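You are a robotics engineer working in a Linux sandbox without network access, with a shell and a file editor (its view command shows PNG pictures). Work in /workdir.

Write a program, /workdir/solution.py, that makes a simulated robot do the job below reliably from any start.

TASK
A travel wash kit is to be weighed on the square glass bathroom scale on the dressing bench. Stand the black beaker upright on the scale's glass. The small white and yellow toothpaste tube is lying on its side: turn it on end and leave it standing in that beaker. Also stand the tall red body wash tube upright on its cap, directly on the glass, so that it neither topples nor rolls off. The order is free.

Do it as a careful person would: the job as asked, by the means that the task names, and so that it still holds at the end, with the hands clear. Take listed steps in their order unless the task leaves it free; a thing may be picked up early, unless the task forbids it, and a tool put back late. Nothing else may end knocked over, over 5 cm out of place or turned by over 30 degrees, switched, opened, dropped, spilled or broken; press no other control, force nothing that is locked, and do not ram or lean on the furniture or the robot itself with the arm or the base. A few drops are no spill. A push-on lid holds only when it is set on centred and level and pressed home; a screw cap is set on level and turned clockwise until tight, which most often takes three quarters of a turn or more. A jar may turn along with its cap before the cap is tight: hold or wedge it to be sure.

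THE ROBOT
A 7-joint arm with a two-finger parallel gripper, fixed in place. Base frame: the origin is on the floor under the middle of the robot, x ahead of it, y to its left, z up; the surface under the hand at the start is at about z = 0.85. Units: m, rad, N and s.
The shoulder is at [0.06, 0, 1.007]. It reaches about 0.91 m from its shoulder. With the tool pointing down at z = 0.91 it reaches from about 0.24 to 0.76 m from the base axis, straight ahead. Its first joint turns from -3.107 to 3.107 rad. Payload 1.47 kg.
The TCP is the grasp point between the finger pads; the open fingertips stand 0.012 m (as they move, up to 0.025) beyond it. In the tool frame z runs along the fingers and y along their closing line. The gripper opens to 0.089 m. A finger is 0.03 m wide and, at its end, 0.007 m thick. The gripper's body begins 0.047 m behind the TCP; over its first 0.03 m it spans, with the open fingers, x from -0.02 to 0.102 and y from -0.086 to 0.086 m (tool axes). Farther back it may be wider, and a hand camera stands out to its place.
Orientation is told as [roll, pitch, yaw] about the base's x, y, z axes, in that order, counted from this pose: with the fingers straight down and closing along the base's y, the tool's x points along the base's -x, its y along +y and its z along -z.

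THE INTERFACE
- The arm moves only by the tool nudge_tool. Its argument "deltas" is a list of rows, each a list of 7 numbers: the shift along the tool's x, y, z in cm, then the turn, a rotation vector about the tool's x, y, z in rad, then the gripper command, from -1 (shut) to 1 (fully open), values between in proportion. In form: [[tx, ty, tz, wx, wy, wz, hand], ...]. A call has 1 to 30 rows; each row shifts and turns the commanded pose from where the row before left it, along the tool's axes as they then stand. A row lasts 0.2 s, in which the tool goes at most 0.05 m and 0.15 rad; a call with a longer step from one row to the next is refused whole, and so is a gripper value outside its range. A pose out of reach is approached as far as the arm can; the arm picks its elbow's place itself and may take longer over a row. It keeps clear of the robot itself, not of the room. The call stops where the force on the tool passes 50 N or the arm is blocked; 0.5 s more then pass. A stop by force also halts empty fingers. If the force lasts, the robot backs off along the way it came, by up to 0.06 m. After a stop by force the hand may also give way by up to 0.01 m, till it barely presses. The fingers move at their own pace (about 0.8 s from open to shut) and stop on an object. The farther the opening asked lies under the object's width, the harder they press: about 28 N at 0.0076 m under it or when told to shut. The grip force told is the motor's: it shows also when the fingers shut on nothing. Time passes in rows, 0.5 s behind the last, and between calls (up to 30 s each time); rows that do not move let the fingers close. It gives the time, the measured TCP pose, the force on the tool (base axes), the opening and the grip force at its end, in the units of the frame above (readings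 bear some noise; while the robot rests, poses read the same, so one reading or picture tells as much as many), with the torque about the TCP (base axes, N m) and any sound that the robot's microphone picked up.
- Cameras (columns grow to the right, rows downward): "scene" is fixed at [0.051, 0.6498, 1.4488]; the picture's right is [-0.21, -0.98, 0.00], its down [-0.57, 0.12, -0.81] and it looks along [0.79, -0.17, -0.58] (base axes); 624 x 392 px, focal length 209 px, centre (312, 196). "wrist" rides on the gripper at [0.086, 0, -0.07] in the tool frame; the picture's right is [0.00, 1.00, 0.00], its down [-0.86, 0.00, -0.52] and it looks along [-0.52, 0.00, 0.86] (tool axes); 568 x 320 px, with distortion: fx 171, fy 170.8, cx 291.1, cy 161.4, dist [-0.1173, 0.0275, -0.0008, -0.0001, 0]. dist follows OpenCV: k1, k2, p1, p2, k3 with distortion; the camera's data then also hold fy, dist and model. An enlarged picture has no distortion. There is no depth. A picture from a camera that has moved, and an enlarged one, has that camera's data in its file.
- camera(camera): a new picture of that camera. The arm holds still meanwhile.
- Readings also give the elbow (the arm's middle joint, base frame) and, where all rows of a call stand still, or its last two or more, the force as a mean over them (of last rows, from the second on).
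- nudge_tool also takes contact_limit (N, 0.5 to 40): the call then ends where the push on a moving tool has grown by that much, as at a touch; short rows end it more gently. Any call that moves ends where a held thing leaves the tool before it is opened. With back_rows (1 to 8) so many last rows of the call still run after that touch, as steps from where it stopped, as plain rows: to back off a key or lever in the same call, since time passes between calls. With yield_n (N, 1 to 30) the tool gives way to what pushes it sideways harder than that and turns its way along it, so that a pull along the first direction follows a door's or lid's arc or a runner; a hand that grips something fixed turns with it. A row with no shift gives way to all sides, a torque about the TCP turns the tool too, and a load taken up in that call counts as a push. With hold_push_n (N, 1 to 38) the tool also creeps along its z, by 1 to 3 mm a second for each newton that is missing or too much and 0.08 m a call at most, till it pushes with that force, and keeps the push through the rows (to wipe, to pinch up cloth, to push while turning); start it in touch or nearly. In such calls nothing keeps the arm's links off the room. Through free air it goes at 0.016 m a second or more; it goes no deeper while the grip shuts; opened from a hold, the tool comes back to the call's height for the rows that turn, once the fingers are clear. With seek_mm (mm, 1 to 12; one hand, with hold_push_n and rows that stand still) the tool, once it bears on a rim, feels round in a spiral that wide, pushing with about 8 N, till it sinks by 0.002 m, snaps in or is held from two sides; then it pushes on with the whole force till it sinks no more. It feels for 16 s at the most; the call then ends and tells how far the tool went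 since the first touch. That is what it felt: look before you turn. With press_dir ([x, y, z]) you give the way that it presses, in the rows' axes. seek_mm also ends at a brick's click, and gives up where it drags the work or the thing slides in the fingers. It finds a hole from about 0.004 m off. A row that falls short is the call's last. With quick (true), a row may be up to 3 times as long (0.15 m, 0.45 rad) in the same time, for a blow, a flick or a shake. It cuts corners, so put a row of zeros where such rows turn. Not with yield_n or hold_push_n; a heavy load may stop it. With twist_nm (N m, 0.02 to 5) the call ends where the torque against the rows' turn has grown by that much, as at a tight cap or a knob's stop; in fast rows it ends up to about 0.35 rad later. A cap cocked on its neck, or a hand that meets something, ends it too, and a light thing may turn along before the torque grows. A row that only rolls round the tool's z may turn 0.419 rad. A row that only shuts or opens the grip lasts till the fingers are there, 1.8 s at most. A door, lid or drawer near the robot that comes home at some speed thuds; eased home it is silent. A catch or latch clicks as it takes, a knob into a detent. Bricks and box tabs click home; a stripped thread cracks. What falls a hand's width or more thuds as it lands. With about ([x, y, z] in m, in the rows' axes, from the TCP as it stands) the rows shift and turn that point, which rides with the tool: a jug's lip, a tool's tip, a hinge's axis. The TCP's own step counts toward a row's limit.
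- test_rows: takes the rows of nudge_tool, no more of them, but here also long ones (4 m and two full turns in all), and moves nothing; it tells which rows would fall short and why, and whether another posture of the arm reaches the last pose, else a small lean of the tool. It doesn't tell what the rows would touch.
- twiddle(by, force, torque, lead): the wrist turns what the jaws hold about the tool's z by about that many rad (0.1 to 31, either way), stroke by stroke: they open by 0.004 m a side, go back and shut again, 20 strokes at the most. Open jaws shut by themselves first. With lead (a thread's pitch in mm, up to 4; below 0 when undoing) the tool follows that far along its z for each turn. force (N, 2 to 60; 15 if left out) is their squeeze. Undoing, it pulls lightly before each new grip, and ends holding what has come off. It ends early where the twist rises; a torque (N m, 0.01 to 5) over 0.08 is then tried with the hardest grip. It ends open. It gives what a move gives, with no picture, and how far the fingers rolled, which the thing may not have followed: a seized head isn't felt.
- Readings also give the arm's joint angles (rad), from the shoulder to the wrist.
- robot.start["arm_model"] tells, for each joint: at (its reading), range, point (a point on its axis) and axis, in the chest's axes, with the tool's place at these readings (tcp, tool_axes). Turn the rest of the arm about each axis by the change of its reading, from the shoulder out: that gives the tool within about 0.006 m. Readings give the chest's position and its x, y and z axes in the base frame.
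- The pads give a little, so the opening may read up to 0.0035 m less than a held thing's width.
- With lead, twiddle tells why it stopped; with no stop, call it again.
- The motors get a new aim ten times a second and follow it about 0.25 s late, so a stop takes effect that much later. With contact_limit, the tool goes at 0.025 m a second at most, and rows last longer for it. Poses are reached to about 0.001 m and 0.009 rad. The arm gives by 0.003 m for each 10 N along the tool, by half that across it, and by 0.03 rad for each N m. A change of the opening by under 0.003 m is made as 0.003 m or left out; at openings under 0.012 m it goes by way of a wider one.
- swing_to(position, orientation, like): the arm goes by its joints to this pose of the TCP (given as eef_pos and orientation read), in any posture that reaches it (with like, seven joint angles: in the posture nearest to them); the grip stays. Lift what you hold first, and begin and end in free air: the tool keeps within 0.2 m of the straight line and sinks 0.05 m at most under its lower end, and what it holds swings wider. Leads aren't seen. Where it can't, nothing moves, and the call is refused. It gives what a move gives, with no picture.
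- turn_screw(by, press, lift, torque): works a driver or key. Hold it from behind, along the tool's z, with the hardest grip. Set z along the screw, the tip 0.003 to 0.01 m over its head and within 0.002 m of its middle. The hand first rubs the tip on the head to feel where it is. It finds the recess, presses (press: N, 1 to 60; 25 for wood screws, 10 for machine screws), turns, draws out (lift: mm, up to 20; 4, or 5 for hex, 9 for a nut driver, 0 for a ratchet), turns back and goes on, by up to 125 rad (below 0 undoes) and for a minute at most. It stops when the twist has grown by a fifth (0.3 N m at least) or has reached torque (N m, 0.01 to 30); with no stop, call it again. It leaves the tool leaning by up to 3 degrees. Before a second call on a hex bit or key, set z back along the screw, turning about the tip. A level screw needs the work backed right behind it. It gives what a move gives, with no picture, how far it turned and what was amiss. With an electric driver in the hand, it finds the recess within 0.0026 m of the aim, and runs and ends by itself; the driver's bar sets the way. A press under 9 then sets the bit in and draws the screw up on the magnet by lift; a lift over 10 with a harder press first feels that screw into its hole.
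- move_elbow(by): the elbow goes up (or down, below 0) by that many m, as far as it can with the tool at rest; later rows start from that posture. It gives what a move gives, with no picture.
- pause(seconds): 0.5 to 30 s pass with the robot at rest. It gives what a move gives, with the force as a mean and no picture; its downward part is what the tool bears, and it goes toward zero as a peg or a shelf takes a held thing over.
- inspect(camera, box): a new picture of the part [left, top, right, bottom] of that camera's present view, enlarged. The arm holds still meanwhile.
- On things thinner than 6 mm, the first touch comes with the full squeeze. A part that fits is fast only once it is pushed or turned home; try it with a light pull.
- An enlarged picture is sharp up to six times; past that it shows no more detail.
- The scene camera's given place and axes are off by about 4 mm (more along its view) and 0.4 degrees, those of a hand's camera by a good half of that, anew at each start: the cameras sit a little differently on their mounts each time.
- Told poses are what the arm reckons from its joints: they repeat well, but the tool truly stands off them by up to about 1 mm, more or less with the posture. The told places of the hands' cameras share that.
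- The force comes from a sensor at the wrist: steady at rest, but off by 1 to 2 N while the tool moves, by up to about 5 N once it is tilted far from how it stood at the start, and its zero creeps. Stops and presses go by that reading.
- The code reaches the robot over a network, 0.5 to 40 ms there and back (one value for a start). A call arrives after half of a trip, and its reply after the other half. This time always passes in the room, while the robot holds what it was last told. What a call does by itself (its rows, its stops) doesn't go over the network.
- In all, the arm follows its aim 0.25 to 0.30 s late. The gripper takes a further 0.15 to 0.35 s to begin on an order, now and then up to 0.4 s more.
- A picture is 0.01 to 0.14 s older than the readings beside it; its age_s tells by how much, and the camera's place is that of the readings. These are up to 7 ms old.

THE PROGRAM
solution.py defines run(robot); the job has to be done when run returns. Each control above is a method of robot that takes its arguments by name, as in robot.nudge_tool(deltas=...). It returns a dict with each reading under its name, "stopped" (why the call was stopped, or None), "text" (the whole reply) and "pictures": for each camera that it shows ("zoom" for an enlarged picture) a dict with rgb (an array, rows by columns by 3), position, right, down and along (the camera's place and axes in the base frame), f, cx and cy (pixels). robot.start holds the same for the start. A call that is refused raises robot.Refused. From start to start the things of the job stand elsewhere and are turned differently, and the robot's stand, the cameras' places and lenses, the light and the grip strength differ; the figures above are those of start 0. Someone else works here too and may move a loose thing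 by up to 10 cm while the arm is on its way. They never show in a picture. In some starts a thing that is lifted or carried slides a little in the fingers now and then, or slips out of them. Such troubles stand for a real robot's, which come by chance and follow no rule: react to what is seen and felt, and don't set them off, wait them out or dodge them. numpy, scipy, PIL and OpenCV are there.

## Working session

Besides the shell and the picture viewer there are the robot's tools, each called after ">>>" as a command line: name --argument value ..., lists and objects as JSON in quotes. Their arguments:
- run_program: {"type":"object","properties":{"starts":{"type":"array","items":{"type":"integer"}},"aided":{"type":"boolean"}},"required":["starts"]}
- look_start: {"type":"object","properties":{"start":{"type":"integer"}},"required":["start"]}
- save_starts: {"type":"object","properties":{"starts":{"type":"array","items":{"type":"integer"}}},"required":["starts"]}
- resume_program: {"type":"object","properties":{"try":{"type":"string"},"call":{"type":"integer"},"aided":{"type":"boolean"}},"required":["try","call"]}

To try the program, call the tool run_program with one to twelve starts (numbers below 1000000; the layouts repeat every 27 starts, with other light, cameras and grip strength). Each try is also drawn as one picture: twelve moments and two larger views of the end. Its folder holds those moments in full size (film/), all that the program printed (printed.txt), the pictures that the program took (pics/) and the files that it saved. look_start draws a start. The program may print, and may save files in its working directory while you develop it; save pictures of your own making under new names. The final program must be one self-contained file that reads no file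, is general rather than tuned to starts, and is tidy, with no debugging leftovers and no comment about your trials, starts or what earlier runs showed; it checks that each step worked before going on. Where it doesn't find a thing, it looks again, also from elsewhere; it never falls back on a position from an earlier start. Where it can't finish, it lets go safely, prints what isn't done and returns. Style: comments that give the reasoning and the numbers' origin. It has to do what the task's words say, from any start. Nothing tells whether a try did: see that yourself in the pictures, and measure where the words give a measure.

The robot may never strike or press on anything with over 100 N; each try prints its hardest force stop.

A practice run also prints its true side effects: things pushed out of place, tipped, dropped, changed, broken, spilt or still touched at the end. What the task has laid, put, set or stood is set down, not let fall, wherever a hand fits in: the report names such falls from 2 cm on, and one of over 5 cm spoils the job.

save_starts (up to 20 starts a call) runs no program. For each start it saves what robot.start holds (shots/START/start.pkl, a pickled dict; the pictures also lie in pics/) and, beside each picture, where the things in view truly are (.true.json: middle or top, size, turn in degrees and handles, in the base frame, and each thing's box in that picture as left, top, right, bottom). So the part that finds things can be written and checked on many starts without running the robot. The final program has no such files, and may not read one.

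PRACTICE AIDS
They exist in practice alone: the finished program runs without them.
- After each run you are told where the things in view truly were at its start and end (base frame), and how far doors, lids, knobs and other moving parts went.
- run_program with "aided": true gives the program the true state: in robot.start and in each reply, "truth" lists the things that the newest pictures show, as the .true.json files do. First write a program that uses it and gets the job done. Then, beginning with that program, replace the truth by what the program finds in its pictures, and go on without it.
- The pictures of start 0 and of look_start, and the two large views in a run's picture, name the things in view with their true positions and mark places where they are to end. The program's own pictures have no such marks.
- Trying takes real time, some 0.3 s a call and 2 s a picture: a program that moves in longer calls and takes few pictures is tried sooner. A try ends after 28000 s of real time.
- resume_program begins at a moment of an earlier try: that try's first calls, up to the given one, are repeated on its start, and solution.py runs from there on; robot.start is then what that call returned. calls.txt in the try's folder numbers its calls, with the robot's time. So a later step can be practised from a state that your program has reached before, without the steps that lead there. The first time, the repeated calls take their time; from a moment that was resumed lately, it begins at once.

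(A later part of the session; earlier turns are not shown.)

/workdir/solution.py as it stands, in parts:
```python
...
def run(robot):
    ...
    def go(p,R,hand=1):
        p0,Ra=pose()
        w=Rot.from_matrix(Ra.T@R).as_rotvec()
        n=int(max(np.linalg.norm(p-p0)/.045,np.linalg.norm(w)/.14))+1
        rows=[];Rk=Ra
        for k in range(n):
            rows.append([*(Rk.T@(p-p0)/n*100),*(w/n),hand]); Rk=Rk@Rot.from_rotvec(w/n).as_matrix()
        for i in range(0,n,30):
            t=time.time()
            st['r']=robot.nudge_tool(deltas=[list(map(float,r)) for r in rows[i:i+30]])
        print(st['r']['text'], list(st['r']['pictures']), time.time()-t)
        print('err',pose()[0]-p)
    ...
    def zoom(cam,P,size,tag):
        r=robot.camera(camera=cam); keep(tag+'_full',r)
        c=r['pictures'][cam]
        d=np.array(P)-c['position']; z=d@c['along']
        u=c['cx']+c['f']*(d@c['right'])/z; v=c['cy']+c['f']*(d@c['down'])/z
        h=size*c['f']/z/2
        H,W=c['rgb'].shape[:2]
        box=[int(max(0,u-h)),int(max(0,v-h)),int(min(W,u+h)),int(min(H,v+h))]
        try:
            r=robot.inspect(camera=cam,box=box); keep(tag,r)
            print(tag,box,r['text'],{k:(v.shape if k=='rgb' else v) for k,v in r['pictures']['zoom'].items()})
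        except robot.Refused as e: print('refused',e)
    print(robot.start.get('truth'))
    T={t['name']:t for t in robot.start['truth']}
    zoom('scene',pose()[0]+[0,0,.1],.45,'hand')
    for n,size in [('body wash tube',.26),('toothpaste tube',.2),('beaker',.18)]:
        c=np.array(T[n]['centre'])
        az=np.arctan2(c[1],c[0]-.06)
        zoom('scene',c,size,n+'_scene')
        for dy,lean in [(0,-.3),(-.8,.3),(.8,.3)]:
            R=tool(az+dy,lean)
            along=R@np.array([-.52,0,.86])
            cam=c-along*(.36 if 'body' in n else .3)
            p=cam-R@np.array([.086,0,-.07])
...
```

View /workdir/v/a.png

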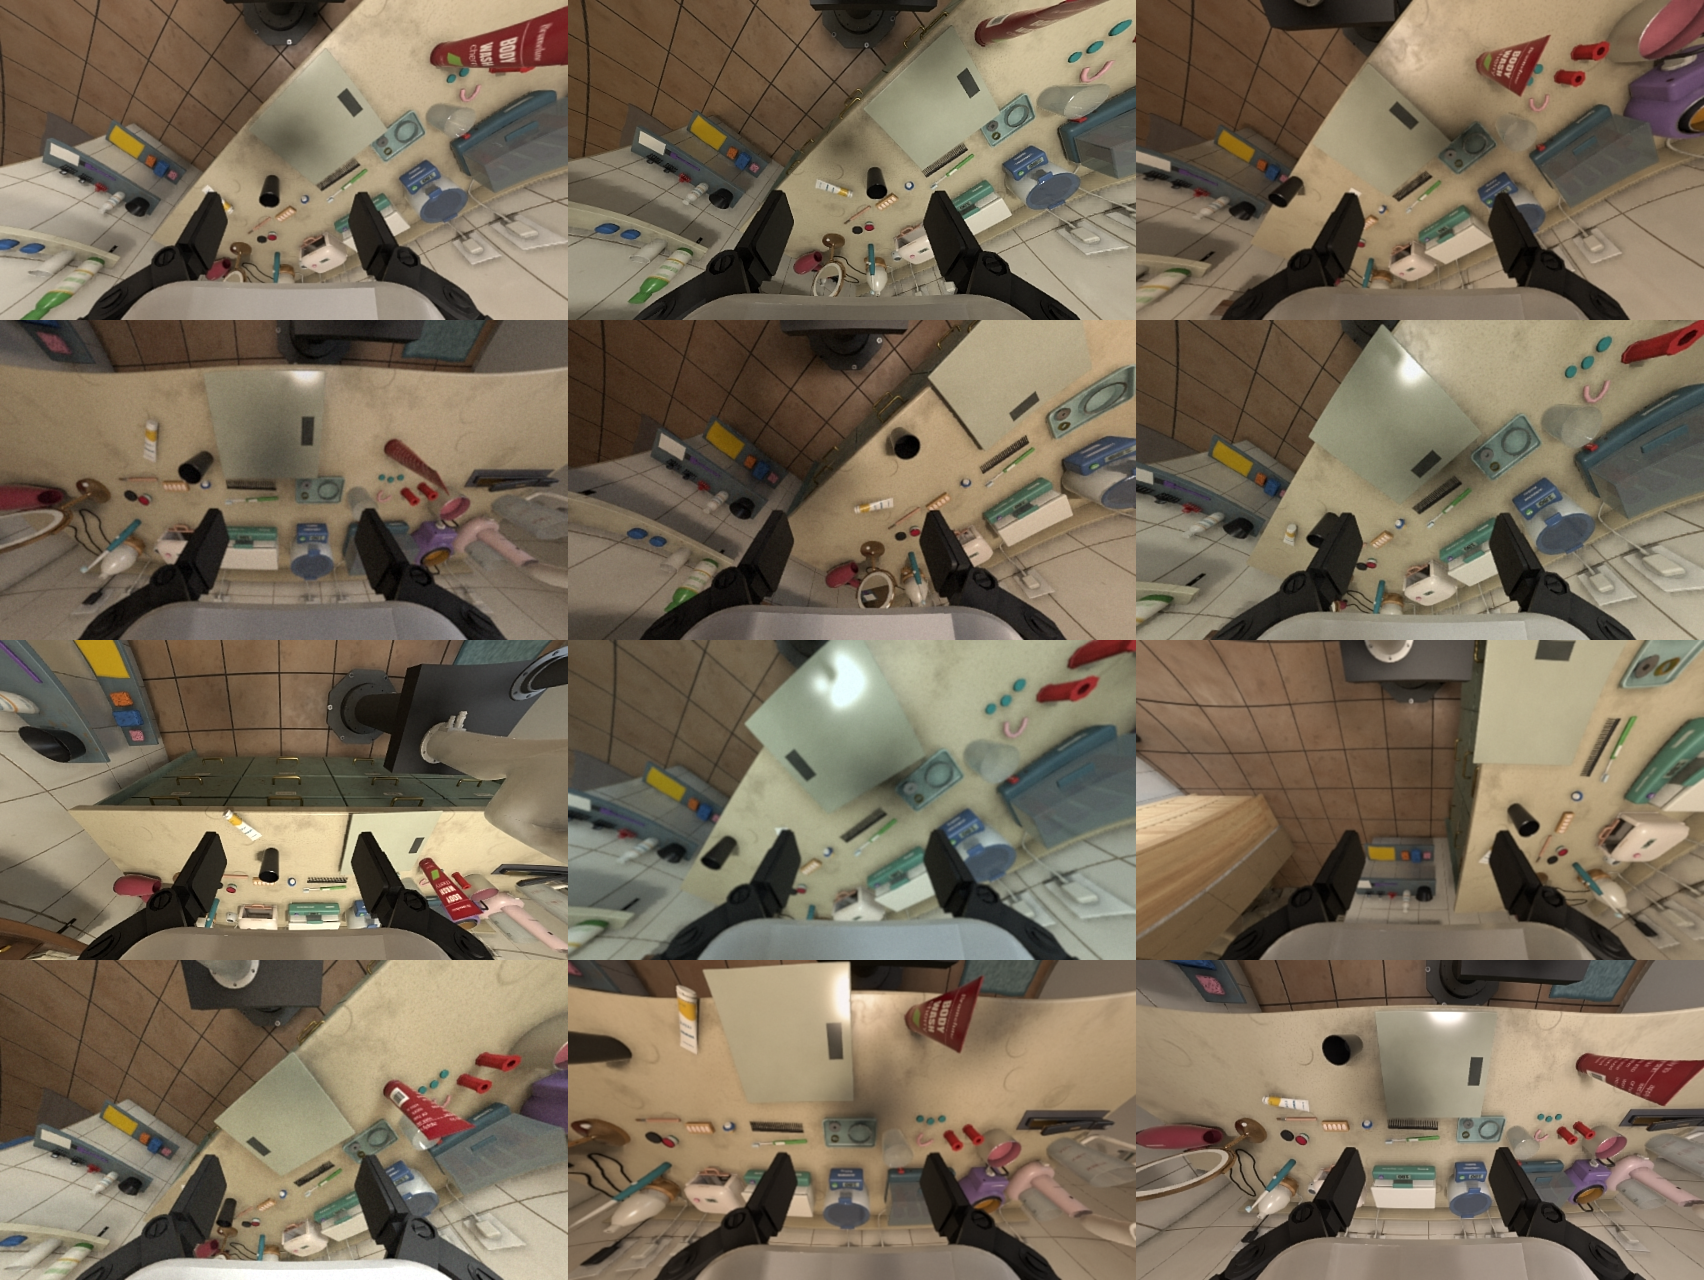

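View /workdir/runs/003_start24/pics/002_zoom.png

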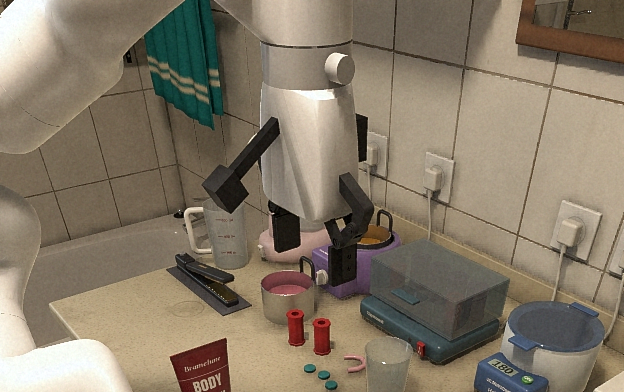

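```bash
cd /workdir; mkdir -p dev; cat > dev/common.py <<'EOF'
import pickle, json, numpy as np, cv2
from scipy.spatial.transform import Rotation as Rot
def start(i): return pickle.load(open(f'/workdir/shots/{i}/start.pkl','rb'))
def truth(i):
    th={}
    for c in ['scene','wrist']:
        for t in json.load(open(f'/workdir/shots/{i}/pics/000_{c}.true.json'))['things']: th.setdefault(t['name'],t)
    return th
EOF
cat > dev/t1.py <<'EOF'
from common import *
np.set_printoptions(precision=4,suppress=True)
for i in (0,24):
    m=start(i)['arm_model']
    P=np.array(m['point']);A=np.array(m['axis']);tcp=np.array(m['tcp']);X=np.array(m['tool_axes'])
    for j in range(6,-1,-1):
        R=Rot.from_rotvec(-m['at'][j]*A[j]/np.linalg.norm(A[j])).as_matrix()
        P[j+1:]=(P[j+1:]-P[j])@R.T+P[j];A[j+1:]=A[j+1:]@R.T;tcp=R@(tcp-P[j])+P[j];X=X@R.T
    print(np.c_[P,A],tcp,X)
# top-down mosaics from the scene camera
def rect(c,z,ext,res):
    xs=np.arange(ext[1],ext[0],-res);ys=np.arange(ext[3],ext[2],-res)
    Xg,Yg=np.meshgrid(xs,ys,indexing='ij')
    d=np.stack([Xg,Yg,np.full_like(Xg,z)],-1)-c['position']
    zz=np.maximum(d@c['along'],1e-3)
    u=c['cx']+c['f']*(d@c['right'])/zz;v=c['cy']+c['f']*(d@c['down'])/zz
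    return cv2.remap(c['rgb'],u.astype('f4'),v.astype('f4'),cv2.INTER_LINEAR)
ims=[]
for i in (6,12,24,26):
    im=rect(start(i)['pictures']['scene'],.85,(-.2,1.1,-1.2,1.0),.0025)[:,:,::-1].copy()
    for x in np.arange(-.2,1.1,.1): cv2.line(im,(0,int((1.1-x)/.0025)),(15,int((1.1-x)/.0025)),(0,255,255)); cv2.putText(im,'%.1f'%x,(15,int((1.1-x)/.0025)+4),0,.4,(0,255,255))
    for y in np.arange(-1.2,1.0,.2): cv2.putText(im,'|%.1f'%y,(int((1.0-y)/.0025),12),0,.4,(0,255,255))
    th=truth(i)
    for n in ['beaker','bathroom scale','toothpaste tube','body wash tube']:
        c=th[n]['centre'];cv2.circle(im,(int((1-c[1])/.0025),int((1.1-c[0])/.0025)),3,(0,255,0),-1)
    ims.append(im)
cv2.imwrite('../v/a.png',np.vstack([np.hstack(ims[:2]),np.hstack(ims[2:])]))
# mast: pixels of its foot and upper part in several starts
def ray(i,u,v):
    c=start(i)['pictures']['scene'];d=c['along']+c['right']*(u-c['cx'])/c['f']+c['down']*(v-c['cy'])/c['f'];return c['position'],d/np.linalg.norm(d)
def tri(rs,dim=3):
    M=0;b=0
    for p,d in rs:
        d=d[:dim]/np.linalg.norm(d[:dim]);Q=np.eye(dim)-np.outer(d,d);M=M+Q;b=b+Q@p[:dim]
    return np.linalg.solve(M,b)
print('foot',tri([ray(1,1108-624,310),ray(3,381,655-392),ray(7,832-624,1028-784),ray(24,160,1027-784),ray(10,797-624,268)]))
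print('upper',tri([ray(3,450,450-392),ray(7,795-624,890-784),ray(10,722-624,100),ray(19,1160-624,80)],2))
EOF
cd dev; python3 t1.py
```

```text
[[ 0.06    0.      0.      0.      0.      1.    ]
 [ 0.06    0.      0.      0.0001  1.      0.    ]
 [ 0.06    0.0001  0.293  -0.0001 -0.0001  1.    ]
 [ 0.1125  0.      0.293   0.0001  1.      0.    ]
 [ 0.0349  0.0001  0.6355 -0.0001  0.      1.    ]
 [ 0.0349  0.0001  0.6355  0.0002  1.     -0.    ]
 [-0.0411  0.0001  0.7325 -0.0001  0.0001  1.    ]] [-0.0411  0.0001  0.8823] [[-1.      0.0001 -0.0001]
 [-0.0001 -1.      0.0001]
 [-0.0001  0.0001  1.    ]]
[[ 0.06    0.      0.      0.      0.      1.    ]
 [ 0.06    0.      0.     -0.      1.      0.    ]
 [ 0.06    0.      0.293  -0.      0.      1.    ]
 [ 0.1125  0.      0.293  -0.0001  1.      0.    ]
 [ 0.035  -0.      0.6356  0.0001 -0.0001  1.    ]
 [ 0.035  -0.      0.6356  0.      1.      0.    ]
 [-0.041  -0.      0.7326  0.      0.      1.    ]] [-0.0409 -0.0001  0.8824] [[-1.  0.  0.]
 [-0. -1.  0.]
 [ 0.  0.  1.]]
foot [-0.1065  0.1739  0.7381]
upper [-0.1001  0.1589]
```

View /workdir/v/a.png

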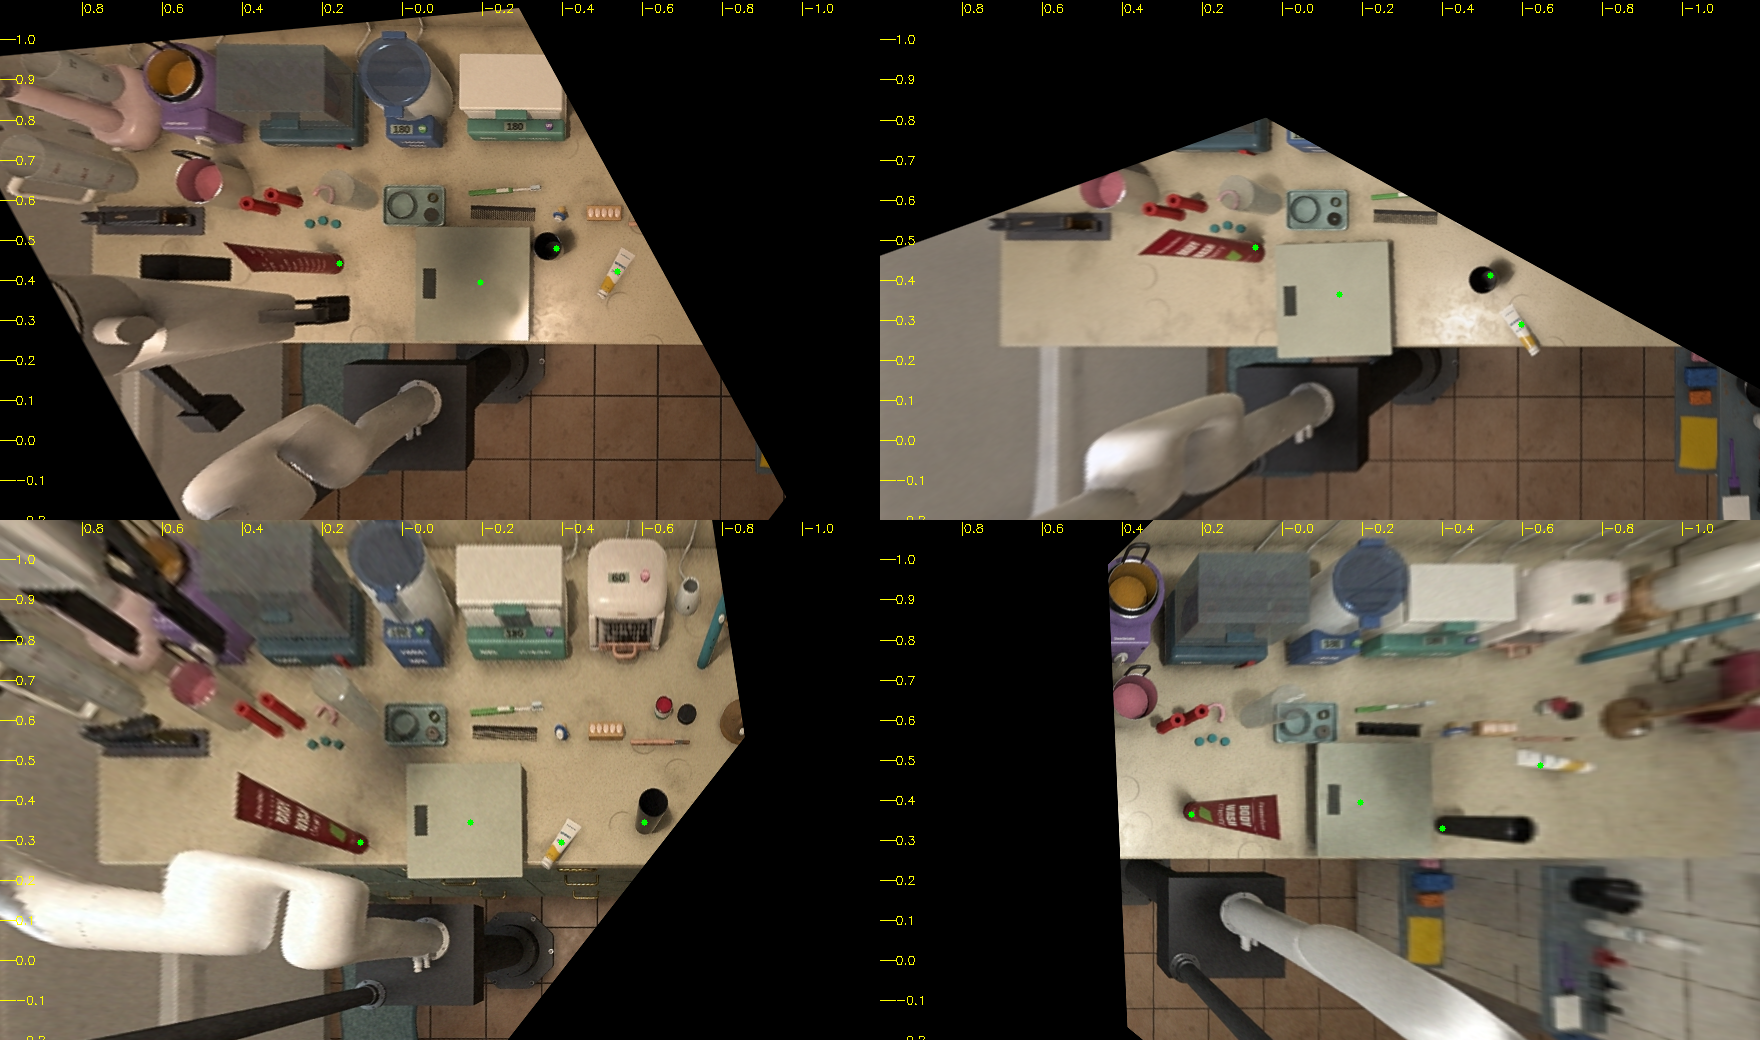

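```bash
cd /workdir; mkdir -p src; cat > src/kin0.py <<'EOF'
import numpy as np
from scipy.spatial.transform import Rotation
UP=np.array([0.,0,1])
TOOL_DOWN=np.diag([-1.,1,-1])
LINKS=np.array([[.06,0,1.007],[0,0,0],[0,0,.293],[.0525,0,0],[-.0775,0,.3425],[0,0,0],[-.076,0,.097]])
FLANGE_TO_TCP=.1498
LOW=np.array([-3.054,-2.024,-3.054,-.052,-3.054,-1.658,-3.054]);HIGH=np.array([3.054,2.059,3.054,3.159,3.054,3.106,3.054])
def turn(axis,a):
    return Rotation.from_rotvec(np.multiply.outer(a,np.asarray(axis,float))).as_matrix()
def chain(q):
    n=len(q);R=np.tile(np.eye(3),(n,1,1));p=np.zeros((n,3));P=[];A=[];Rs=[]
    for j in range(7):
        p=p+R@LINKS[j];k=1 if j%2 else 2
        R=R@turn(np.eye(3)[k],q[:,j]);P.append(p);A.append(R[:,:,k]);Rs.append(R)
    return np.stack(P,1),np.stack(A,1),p+R[:,:,2]*FLANGE_TO_TCP,R*[-1,-1,1]
def ik(p,R,q,it=80):
    q=q.copy()
    for i in range(it):
        P,A,pt,Rt=chain(q)
        e=np.c_[p-pt,.3*Rotation.from_matrix(R@Rt.transpose(0,2,1)).as_rotvec()]
        J=np.concatenate([np.cross(A,pt[:,None]-P),.3*A],2).transpose(0,2,1)
        pull=np.zeros_like(q);pull[:,2]=-.3*q[:,2]*(i<it-10)
        y=np.linalg.solve(J@J.transpose(0,2,1)+1e-4*np.eye(6),(e[...,None]-J@pull[...,None]))
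        d=(J.transpose(0,2,1)@y)[...,0]+pull
        d*=np.minimum(1,.4/(np.abs(d).max(1,keepdims=True)+1e-9))
        q=np.clip(q+d,LOW+.05,HIGH-.05)
    return q,np.linalg.norm(e,axis=1)
EOF
cat src/kin0.py - > solution.py <<'EOF'
import time,pickle
def run(robot):
    np.set_printoptions(precision=4,suppress=True,linewidth=150)
    st={'r':robot.start};log=[]
    def pose():
        r=st['r']; return np.array(r['eef_pos']), Rotation.from_euler('xyz',r['orientation']).as_matrix()@TOOL_DOWN
    def show(tag):
        r=st['r'];q=np.array(r['joint angles']);_,_,p,R=chain(q[None])
        print(tag,'t',r['t'],'q',q,'p',r['eef_pos'],'fk-p',p[0]-r['eef_pos'],'F',r['wrist_force'],r['moment'],'op',r['opening'],r['finger_force'],r['stopped'])
    def swing(p,R,j7=0):
        az=np.arctan2(p[1],p[0]-.06)
        q,e=ik(p[None],R[None],np.array([[az,0,0,1.6,0,1.5,j7]]))
        print('plan',q[0],e)
        try: st['r']=robot.swing_to(position=list(map(float,p)),orientation=list(map(float,Rotation.from_matrix(R@TOOL_DOWN).as_euler('xyz'))),like=list(map(float,q[0])))
        except robot.Refused as ex: print('refused',ex)
        show('swing')
    def go(p,R,hand=1,step=.03,**kw):
        p0,Ra=pose()
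        w=Rotation.from_matrix(Ra.T@R).as_rotvec()
        n=int(max(np.linalg.norm(p-p0)/step,np.linalg.norm(w)/.1))+1
        rows=[];Rk=Ra
        for k in range(n):
            rows.append([*(Rk.T@(p-p0)/n*100),*(w/n),hand]); Rk=Rk@Rotation.from_rotvec(w/n).as_matrix()
        for i in range(0,n,30):
            st['r']=robot.nudge_tool(deltas=[list(map(float,r)) for r in rows[i:i+30]],**kw)
            if st['r']['stopped']:break
        show('go')
    def grip(h):
        st['r']=robot.nudge_tool(deltas=[[0,0,0,0,0,0,h]]);show('grip')
    def tr(n):
        r=robot.camera(camera='wrist');r2=robot.camera(camera='scene')
        print([ (t['centre'],t['yaw'],t['tilt'],t['foot_top_z']) for t in r2['truth']+r['truth'] if t['name']==n][:1])
    def tool(yaw,lean=0):  # camera towards yaw; lean>0 points the tool that way
        return turn(UP,yaw+np.pi)@turn([0,1,0],lean)@TOOL_DOWN
    T={t['name']:t for t in robot.start['truth']}
    show('start')
    swing(np.array([.45,0,1.28]),tool(0,.26))
    print(st['r']['text'])
    robot.camera(camera='wrist')
    # body wash
    b=T['body wash tube'];c=np.array(b['centre']);az=np.arctan2(c[1],c[0]-.06)
    y=np.radians(b['yaw']);y=az+(y-az+np.pi/2)%np.pi-np.pi/2
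    R=tool(y);swing(np.array([c[0],c[1],1.15]),R);tr('body wash tube')
    go(np.array([c[0],c[1],1.046-.018]),R,0);tr('body wash tube');grip(-1);tr('body wash tube')
    go(np.array([c[0],c[1],1.07]),R,-1);tr('body wash tube')
    print(robot.pause(seconds=10)['text']);tr('body wash tube')
    s=np.array(T['bathroom scale']['centre']);g=s+[0,.06,0]
    swing(np.array([g[0],g[1],1.07]),tool(np.arctan2(g[1],g[0]-.06)));tr('body wash tube')
    go(np.array([g[0],g[1],1.04]),pose()[1],-1,step=.0015,contact_limit=4);print(st['r']['text']);tr('body wash tube')
    grip(0);go(np.array([g[0],g[1],1.2]),pose()[1],0);tr('body wash tube')
    # toothpaste
    b=T['toothpaste tube'];c=np.array(b['centre']);y=np.radians(b['yaw']);d=-np.array([np.cos(y),np.sin(y),0])
    a=np.radians(40);R=tool(y,a)
    corner=c+d*(.0615-.014);corner[2]=.8525
    p=corner-R@[-.015,0,.024]
    swing(np.array([.5,-.2,1.25]),tool(0))
    swing(p-R[:,2]*.08+[0,0,.03],R);tr('toothpaste tube')
    go(p,R,.5);tr('toothpaste tube');grip(-1);tr('toothpaste tube')
    go(p+[0,0,.04],R,-1);tr('toothpaste tube')
    print(robot.pause(seconds=10)['text']);tr('toothpaste tube')
    go(p+[0,0,.15],R,-1)
    k=np.array(T['beaker']['centre']);az=np.arctan2(k[1],k[0]-.06)
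    R2=tool(az+np.pi-.5,-(np.pi/2-a))
    axis_pt=corner.copy();axis_pt[2]=.8635;loc=R.T@(axis_pt-p)
    tgt=np.array([k[0],k[1],.857+.131-.014]);p2=tgt-R2@loc
    swing(p2+[0,0,.11],R2,2.5);tr('toothpaste tube')
    go(p2+[0,0,.02],R2,-1);tr('toothpaste tube')
    go(p2+[0,0,-.005],R2,-1,step=.0015,contact_limit=3);tr('toothpaste tube')
    grip(.25);tr('toothpaste tube');go(pose()[0]-R2[:,2]*.08+[0,0,.03],R2,.25);tr('toothpaste tube')
EOF
```

```text
(no output)
```

>>> run_program --starts '[3]' --aided true

```text
start 3: the program ran to its end; ended at 64 s after 59 calls; force stops 0; side effects: none; picture: runs/004_start3/film.png
truly, at the start (base frame, m): beaker middle [0.612, -0.15, 0.898], turned 0.0 degrees; bathroom scale middle [0.456, 0.173, 0.862], turned -135.0 degrees; toothpaste tube middle [0.694, 0.023, 0.864], turned -38.0 degrees; body wash tube middle [0.266, 0.44, 0.952], turned -15.0 degrees; brooch middle [0.498, 0.368, 0.858], turned -135.0 degrees; bangle middle [0.464, 0.434, 0.86], turned -135.0 degrees; soaking beaker middle [0.41, 0.516, 0.893], turned -135.0 degrees; body wash flip cap middle [0.266, 0.44, 0.853], turned to -0.0 degrees (shut 0.0, open 130.0); trinket dish middle [0.484, 0.414, 0.857], turned -45.0 degrees; signet ring middle [0.53, 0.396, 0.858], turned -135.0 degrees; cleaning tablet middle [0.315, 0.52, 0.853], turned -135.0 degrees; cleaning tablet middle [0.298, 0.548, 0.853], turned -135.0 degrees
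truly, at the end (base frame, m): beaker middle [0.612, -0.15, 0.898], turned 0.0 degrees; bathroom scale middle [0.456, 0.173, 0.862], turned -135.0 degrees; toothpaste tube middle [0.656, 0.051, 0.864], turned -39.0 degrees; body wash tube middle [0.459, 0.233, 0.977], turned 30.0 degrees; toothpaste flip cap middle [0.706, 0.011, 0.866], turned to 0.0 degrees (shut 0.0, open 130.0); press-on nail middle [0.78, 0.097, 0.867], turned -45.0 degrees; soother middle [0.724, 0.148, 0.863], turned -65.0 degrees; press-on nail middle [0.791, 0.086, 0.867], turned -45.0 degrees; press-on nail middle [0.803, 0.074, 0.867], turned -45.0 degrees; press-on nail middle [0.814, 0.063, 0.867], turned -45.0 degrees; press-on nail stand middle [0.803, 0.074, 0.858], turned -45.0 degrees; press-on nail middle [0.825, 0.052, 0.867], turned -45.0 degrees; gel brush middle [0.879, -0.037, 0.855], turned -45.0 degrees; body wash flip cap middle [0.459, 0.233, 0.878], turned to -0.0 degrees (shut 0.0, open 130.0); comb middle [0.626, 0.251, 0.852], turned -47.0 degrees; nail gel pot middle [0.94, 0.014, 0.86], turned -45.0 degrees
truly, parts that move: body wash flip cap turns from 0 (shut) to 130 (open) degrees: -0 at the start, -0 to -0 on the way, -0 at the end; roller heater switch turns from -10 (shut) to 10 (open) degrees: -10 at the start, -10 to -10 on the way, -10 at the end; ultrasonic cleaner start button slides from 0 (shut) to 3 (open) mm: -0 at the start, -0 to -0 on the way, -0 at the end; steriliser start button slides from 0 (shut) to 3 (open) mm: -0 at the start, -0 to -0 on the way, -0 at the end; toothpaste flip cap turns from 0 (shut) to 130 (open) degrees: 0 at the start, 0 to 0 on the way, 0 at the end
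05] fk-p [ 0.0002  0.0005 -0.0002] F [-0.5, 0.2, 0.1] [0.0, -0.04, 0.04] op 0.0662 0.1 None
[([0.694, 0.023, 0.864], -38.0, 1, [0.849, 0.879])]
grip t 38.5 q [ 0.257  0.326 -0.066  2.037 -1.084  0.557  1.749] p [0.6536, 0.0544, 0.8806] fk-p [-0.0003  0.0003 -0.    ] F [-0.6, 0.3, 0.2] [0.01, -0.04, 0.05] op 0.0374 27.7 None
[([0.694, 0.023, 0.864], -38.0, 1, [0.849, 0.879])]
go t 39.5 q [ 0.244  0.251 -0.04   2.03  -0.988  0.613  1.635] p [0.6527, 0.0548, 0.9203] fk-p [ 0.0001 -0.0004  0.0003] F [-0.3, 0.1, -0.4] [0.03, 0.0, 0.04] op 0.0374 27.7 None
[([0.693, 0.023, 0.903], -39.0, 1, [0.888, 0.919])]
t: 50.0
eef_pos: [0.6529, 0.0549, 0.9204]
orientation: [-0.002, 0.695, 2.479]
wrist_force: [-0.6, 0.0, -0.5]
mean force: [-0.37, 0.13, -0.53]
moment: [0.04, -0.03, 0.06]
opening: 0.0374
finger_force: 27.8
joint angles: [0.246, 0.251, -0.042, 2.03, -0.988, 0.613, 1.637]
elbow: [0.1809, 0.028, 1.278]
chest position: [0.0, 0.0001, 1.007]
chest axes: [[1.0, 0.0, 0.0], [0.0, 1.0, 0.0], [0.0, 0.0, 1.0]]
[([0.693, 0.023, 0.903], -38.0, 1, [0.889, 0.918])]
go t 51.4 q [ 0.237  0.112  0.     1.925 -0.778  0.792  1.375] p [0.6533, 0.0549, 1.0275] fk-p [0.0001 0.0001 0.    ] F [-0.3, 0.2, 0.1] [0.0, -0.03, 0.03] op 0.0 23.2 stopped in row 4: the held thing left the tool; the commanded pose is now the measured one
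plan [-2.3357 -1.974   0.7033  2.1358  1.8507  1.6763  2.9508] [0.0312]
swing t 54.3 q [-1.731 -1.061  1.264  2.162  1.054  0.648  3.056] p [0.5994, -0.1383, 1.0876] fk-p [-0.0002 -0.0003 -0.0001] F [-0.3, 0.3, 0.1] [0.0, -0.02, 0.04] op 0.0 22.8 None
[]
go t 55.9 q [-1.751 -1.059  1.485  2.262  1.222  0.447  3.002] p [0.5996, -0.1378, 0.9985] fk-p [-0.0003 -0.0004 -0.0001] F [-0.3, 0.4, 0.2] [0.01, -0.01, 0.03] op 0.0 22.9 None
[([0.656, 0.051, 0.864], -39.0, 1, [0.849, 0.879])]
go t 60.1 q [-1.773 -1.044  1.566  2.276  1.299  0.375  2.957] p [0.5997, -0.1382, 0.9727] fk-p [-0.0002 -0.0001 -0.0003] F [-0.5, 0.3, 0.2] [0.02, -0.04, 0.05] op 0.0 22.8 None
[([0.656, 0.051, 0.864], -39.0, 1, [0.849, 0.879])]
grip t 61.5 q [-1.772 -1.04   1.569  2.278  1.309  0.367  2.951] p [0.5997, -0.1379, 0.9722] fk-p [-0.0003 -0.0003 -0.    ] F [-0.4, 0.4, 0.2] [-0.01, -0.02, 0.02] op 0.0559 0.0 None
[([0.656, 0.051, 0.864], -39.0, 1, [0.849, 0.879])]
go t 63.6 q [-1.553 -1.265  1.222  2.347  1.173  0.719  3.058] p [0.5562, -0.0964, 1.0539] fk-p [0.0001 0.0002 0.0001] F [0.2, 0.4, 0.1] [-0.01, 0.03, -0.02] op 0.0559 0.1 None
[([0.656, 0.051, 0.864], -39.0, 1, [0.849, 0.879])]
```

```bash
cd /workdir; grep -v "^chest\|^moment\|^opening\|^finger\|^elbow\|^joint\|^orient\|^eef\|^t:" runs/004_start3/printed.txt | cut -c1-230 | head -42
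```

```text
start t 0.0 q [ 0.787 -0.073  0.014  1.391  0.002  1.824 -2.34 ] p [0.3511, 0.3015, 1.2171] fk-p [ 0.0001 -0.0001 -0.0002] F [0.0, 0.0, 0.0] [0.0, 0.0, 0.0] op 0.0888 0.2 None
plan [ 0.     -0.3046  0.      1.5033 -0.      1.6829  0.    ] [0.]
swing t 3.4 q [ 0.017 -0.307 -0.016  1.506 -0.002  1.681  0.003] p [0.4498, -0.0003, 1.2801] fk-p [-0.0001 -0.0008 -0.0001] F [0.1, 0.0, 0.0] [0.01, 0.03, 0.0] op 0.0888 0.0 None
wrist_force: [0.1, 0.0, 0.0]
plan [ 1.1329  0.0727 -0.      1.4278  0.      1.6411  1.3947] [0.]
swing t 6.5 q [ 0.895  0.075  0.251  1.429 -0.021  1.641  1.408] p [0.267, 0.4395, 1.1496] fk-p [ 0.0007 -0.0004 -0.0002] F [-0.1, 0.0, -0.1] [0.02, -0.02, 0.0] op 0.0888 0.0 None
[([0.266, 0.44, 0.952], -15.0, 0, [0.858, 1.046])]
go t 8.9 q [ 0.88   0.023  0.258  1.838 -0.005  1.278  1.401] p [0.2651, 0.4408, 1.0285] fk-p [-0.0001  0.0001  0.0002] F [-0.1, 0.0, 0.1] [0.01, -0.01, 0.01] op 0.044 0.0 None
[([0.266, 0.44, 0.952], -15.0, 0, [0.858, 1.046])]
grip t 10.8 q [ 0.88   0.023  0.26   1.838 -0.005  1.276  1.405] p [0.2643, 0.4416, 1.0285] fk-p [0.0001 0.0001 0.0004] F [0.2, -0.1, 0.0] [0.06, -0.1, -0.01] op 0.0166 28.2 None
[([0.266, 0.441, 0.952], -15.0, 1, [0.857, 1.047])]
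go t 11.8 q [ 0.873  0.024  0.26   1.719 -0.003  1.401  1.396] p [0.2669, 0.4392, 1.0697] fk-p [-0.      0.0001  0.    ] F [0.0, -0.1, -2.3] [0.02, -0.01, 0.0] op 0.0166 28.1 None
[([0.268, 0.438, 0.993], -15.0, 1, [0.898, 1.088])]
wrist_force: [-0.2, -0.1, -2.1]
mean force: [-0.12, 0.0, -2.17]
[([0.268, 0.438, 0.994], -15.0, 1, [0.899, 1.088])]
plan [ 0.5318 -0.0676  0.      1.8213  0.      1.3879  0.    ] [0.]
swing t 24.7 q [ 0.562 -0.065 -0.03   1.819 -0.003  1.393  0.005] p [0.4561, 0.2323, 1.0699] fk-p [-0.0002 -0.0002 -0.0005] F [0.1, -0.7, -2.0] [0.12, 0.01, 0.0] op 0.0148 27.8 None
[([0.458, 0.233, 0.988], 30.0, 1, [0.894, 1.083])]
go t 27.5 q [ 0.562 -0.065 -0.028  1.848 -0.003  1.36   0.007] p [0.4564, 0.2334, 1.0585] fk-p [0.0001 0.0002 0.001 ] F [-0.2, 0.0, -2.0] [0.02, -0.01, 0.0] op 0.0148 27.8 stopped in row 11: the force on the tool changed by as muc
wrist_force: [-0.2, 0.0, -2.0]
stopped in row 11: the force on the tool changed by as much as was asked; the commanded pose now lies on the row's line, as far along as the tool got
[([0.458, 0.234, 0.977], 30.0, 1, [0.883, 1.072])]
grip t 28.7 q [ 0.562 -0.065 -0.028  1.848 -0.003  1.36   0.007] p [0.4564, 0.2334, 1.0585] fk-p [0.0001 0.0002 0.001 ] F [-0.1, -0.1, 0.0] [0.02, -0.01, 0.0] op 0.0444 0.1 None
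go t 30.2 q [ 0.548  0.044 -0.016  1.311 -0.002  1.791  0.003] p [0.4554, 0.2323, 1.1996] fk-p [-0.0003 -0.0002 -0.0003] F [-0.1, 0.1, -0.1] [-0.01, -0.03, 0.01] op 0.0444 0.0 None
[([0.459, 0.233, 0.977], 30.0, 0, [0.883, 1.071])]
plan [-0.4266  0.3089  0.      0.783  -0.      2.0498 -0.4266] [0.]
swing t 32.1 q [-0.405  0.311 -0.037  0.78   0.014  2.053 -0.431] p [0.4996, -0.1998, 1.2502] fk-p [ 0.0001 -0.0003 -0.0004] F [-0.2, 0.2, 0.3] [-0.01, -0.02, 0.0] op 0.0444 0.1 None
plan [ 0.312   0.0826  0.      2.0981 -0.901   0.7461  1.5943] [0.]
swing t 35.3 q [ 0.222  0.084  0.096  2.098 -0.918  0.754  1.606] p [0.6127, 0.0871, 0.9718] fk-p [-0.     -0.     -0.0004] F [-0.4, 0.3, 0.1] [-0.01, -0.04, 0.03] op 0.0444 0.0 None
[([0.694, 0.023, 0.864], -38.0, 1, [0.849, 0.879])]
go t 36.9 q [ 0.257  0.328 -0.066  2.035 -1.084  0.557  1.749] p [0.6537, 0.0543, 0.8805] fk-p [ 0.0002  0.0005 -0.0002] F [-0.5, 0.2, 0.1] [0.0, -0.04, 0.04] op 0.0662 0.1 None
[([0.694, 0.023, 0.864], -38.0, 1, [0.849, 0.879])]
grip t 38.5 q [ 0.257  0.326 -0.066  2.037 -1.084  0.557  1.749] p [0.6536, 0.0544, 0.8806] fk-p [-0.0003  0.0003 -0.    ] F [-0.6, 0.3, 0.2] [0.01, -0.04, 0.05] op 0.0374 27.7 None
[([0.694, 0.023, 0.864], -38.0, 1, [0.849, 0.879])]
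go t 39.5 q [ 0.244  0.251 -0.04   2.03  -0.988  0.613  1.635] p [0.6527, 0.0548, 0.9203] fk-p [ 0.0001 -0.0004  0.0003] F [-0.3, 0.1, -0.4] [0.03, 0.0, 0.04] op 0.0374 27.7 None
[([0.693, 0.023, 0.903], -39.0, 1, [0.888, 0.919])]
wrist_force: [-0.6, 0.0, -0.5]
mean force: [-0.37, 0.13, -0.53]
[([0.693, 0.023, 0.903], -38.0, 1, [0.889, 0.918])]
go t 51.4 q [ 0.237  0.112  0.     1.925 -0.778  0.792  1.375] p [0.6533, 0.0549, 1.0275] fk-p [0.0001 0.0001 0.    ] F [-0.3, 0.2, 0.1] [0.0, -0.03, 0.03] op 0.0 23.2 stopped in row 4: the held thing left the tool; the commanded 
plan [-2.3357 -1.974   0.7033  2.1358  1.8507  1.6763  2.9508] [0.0312]
```

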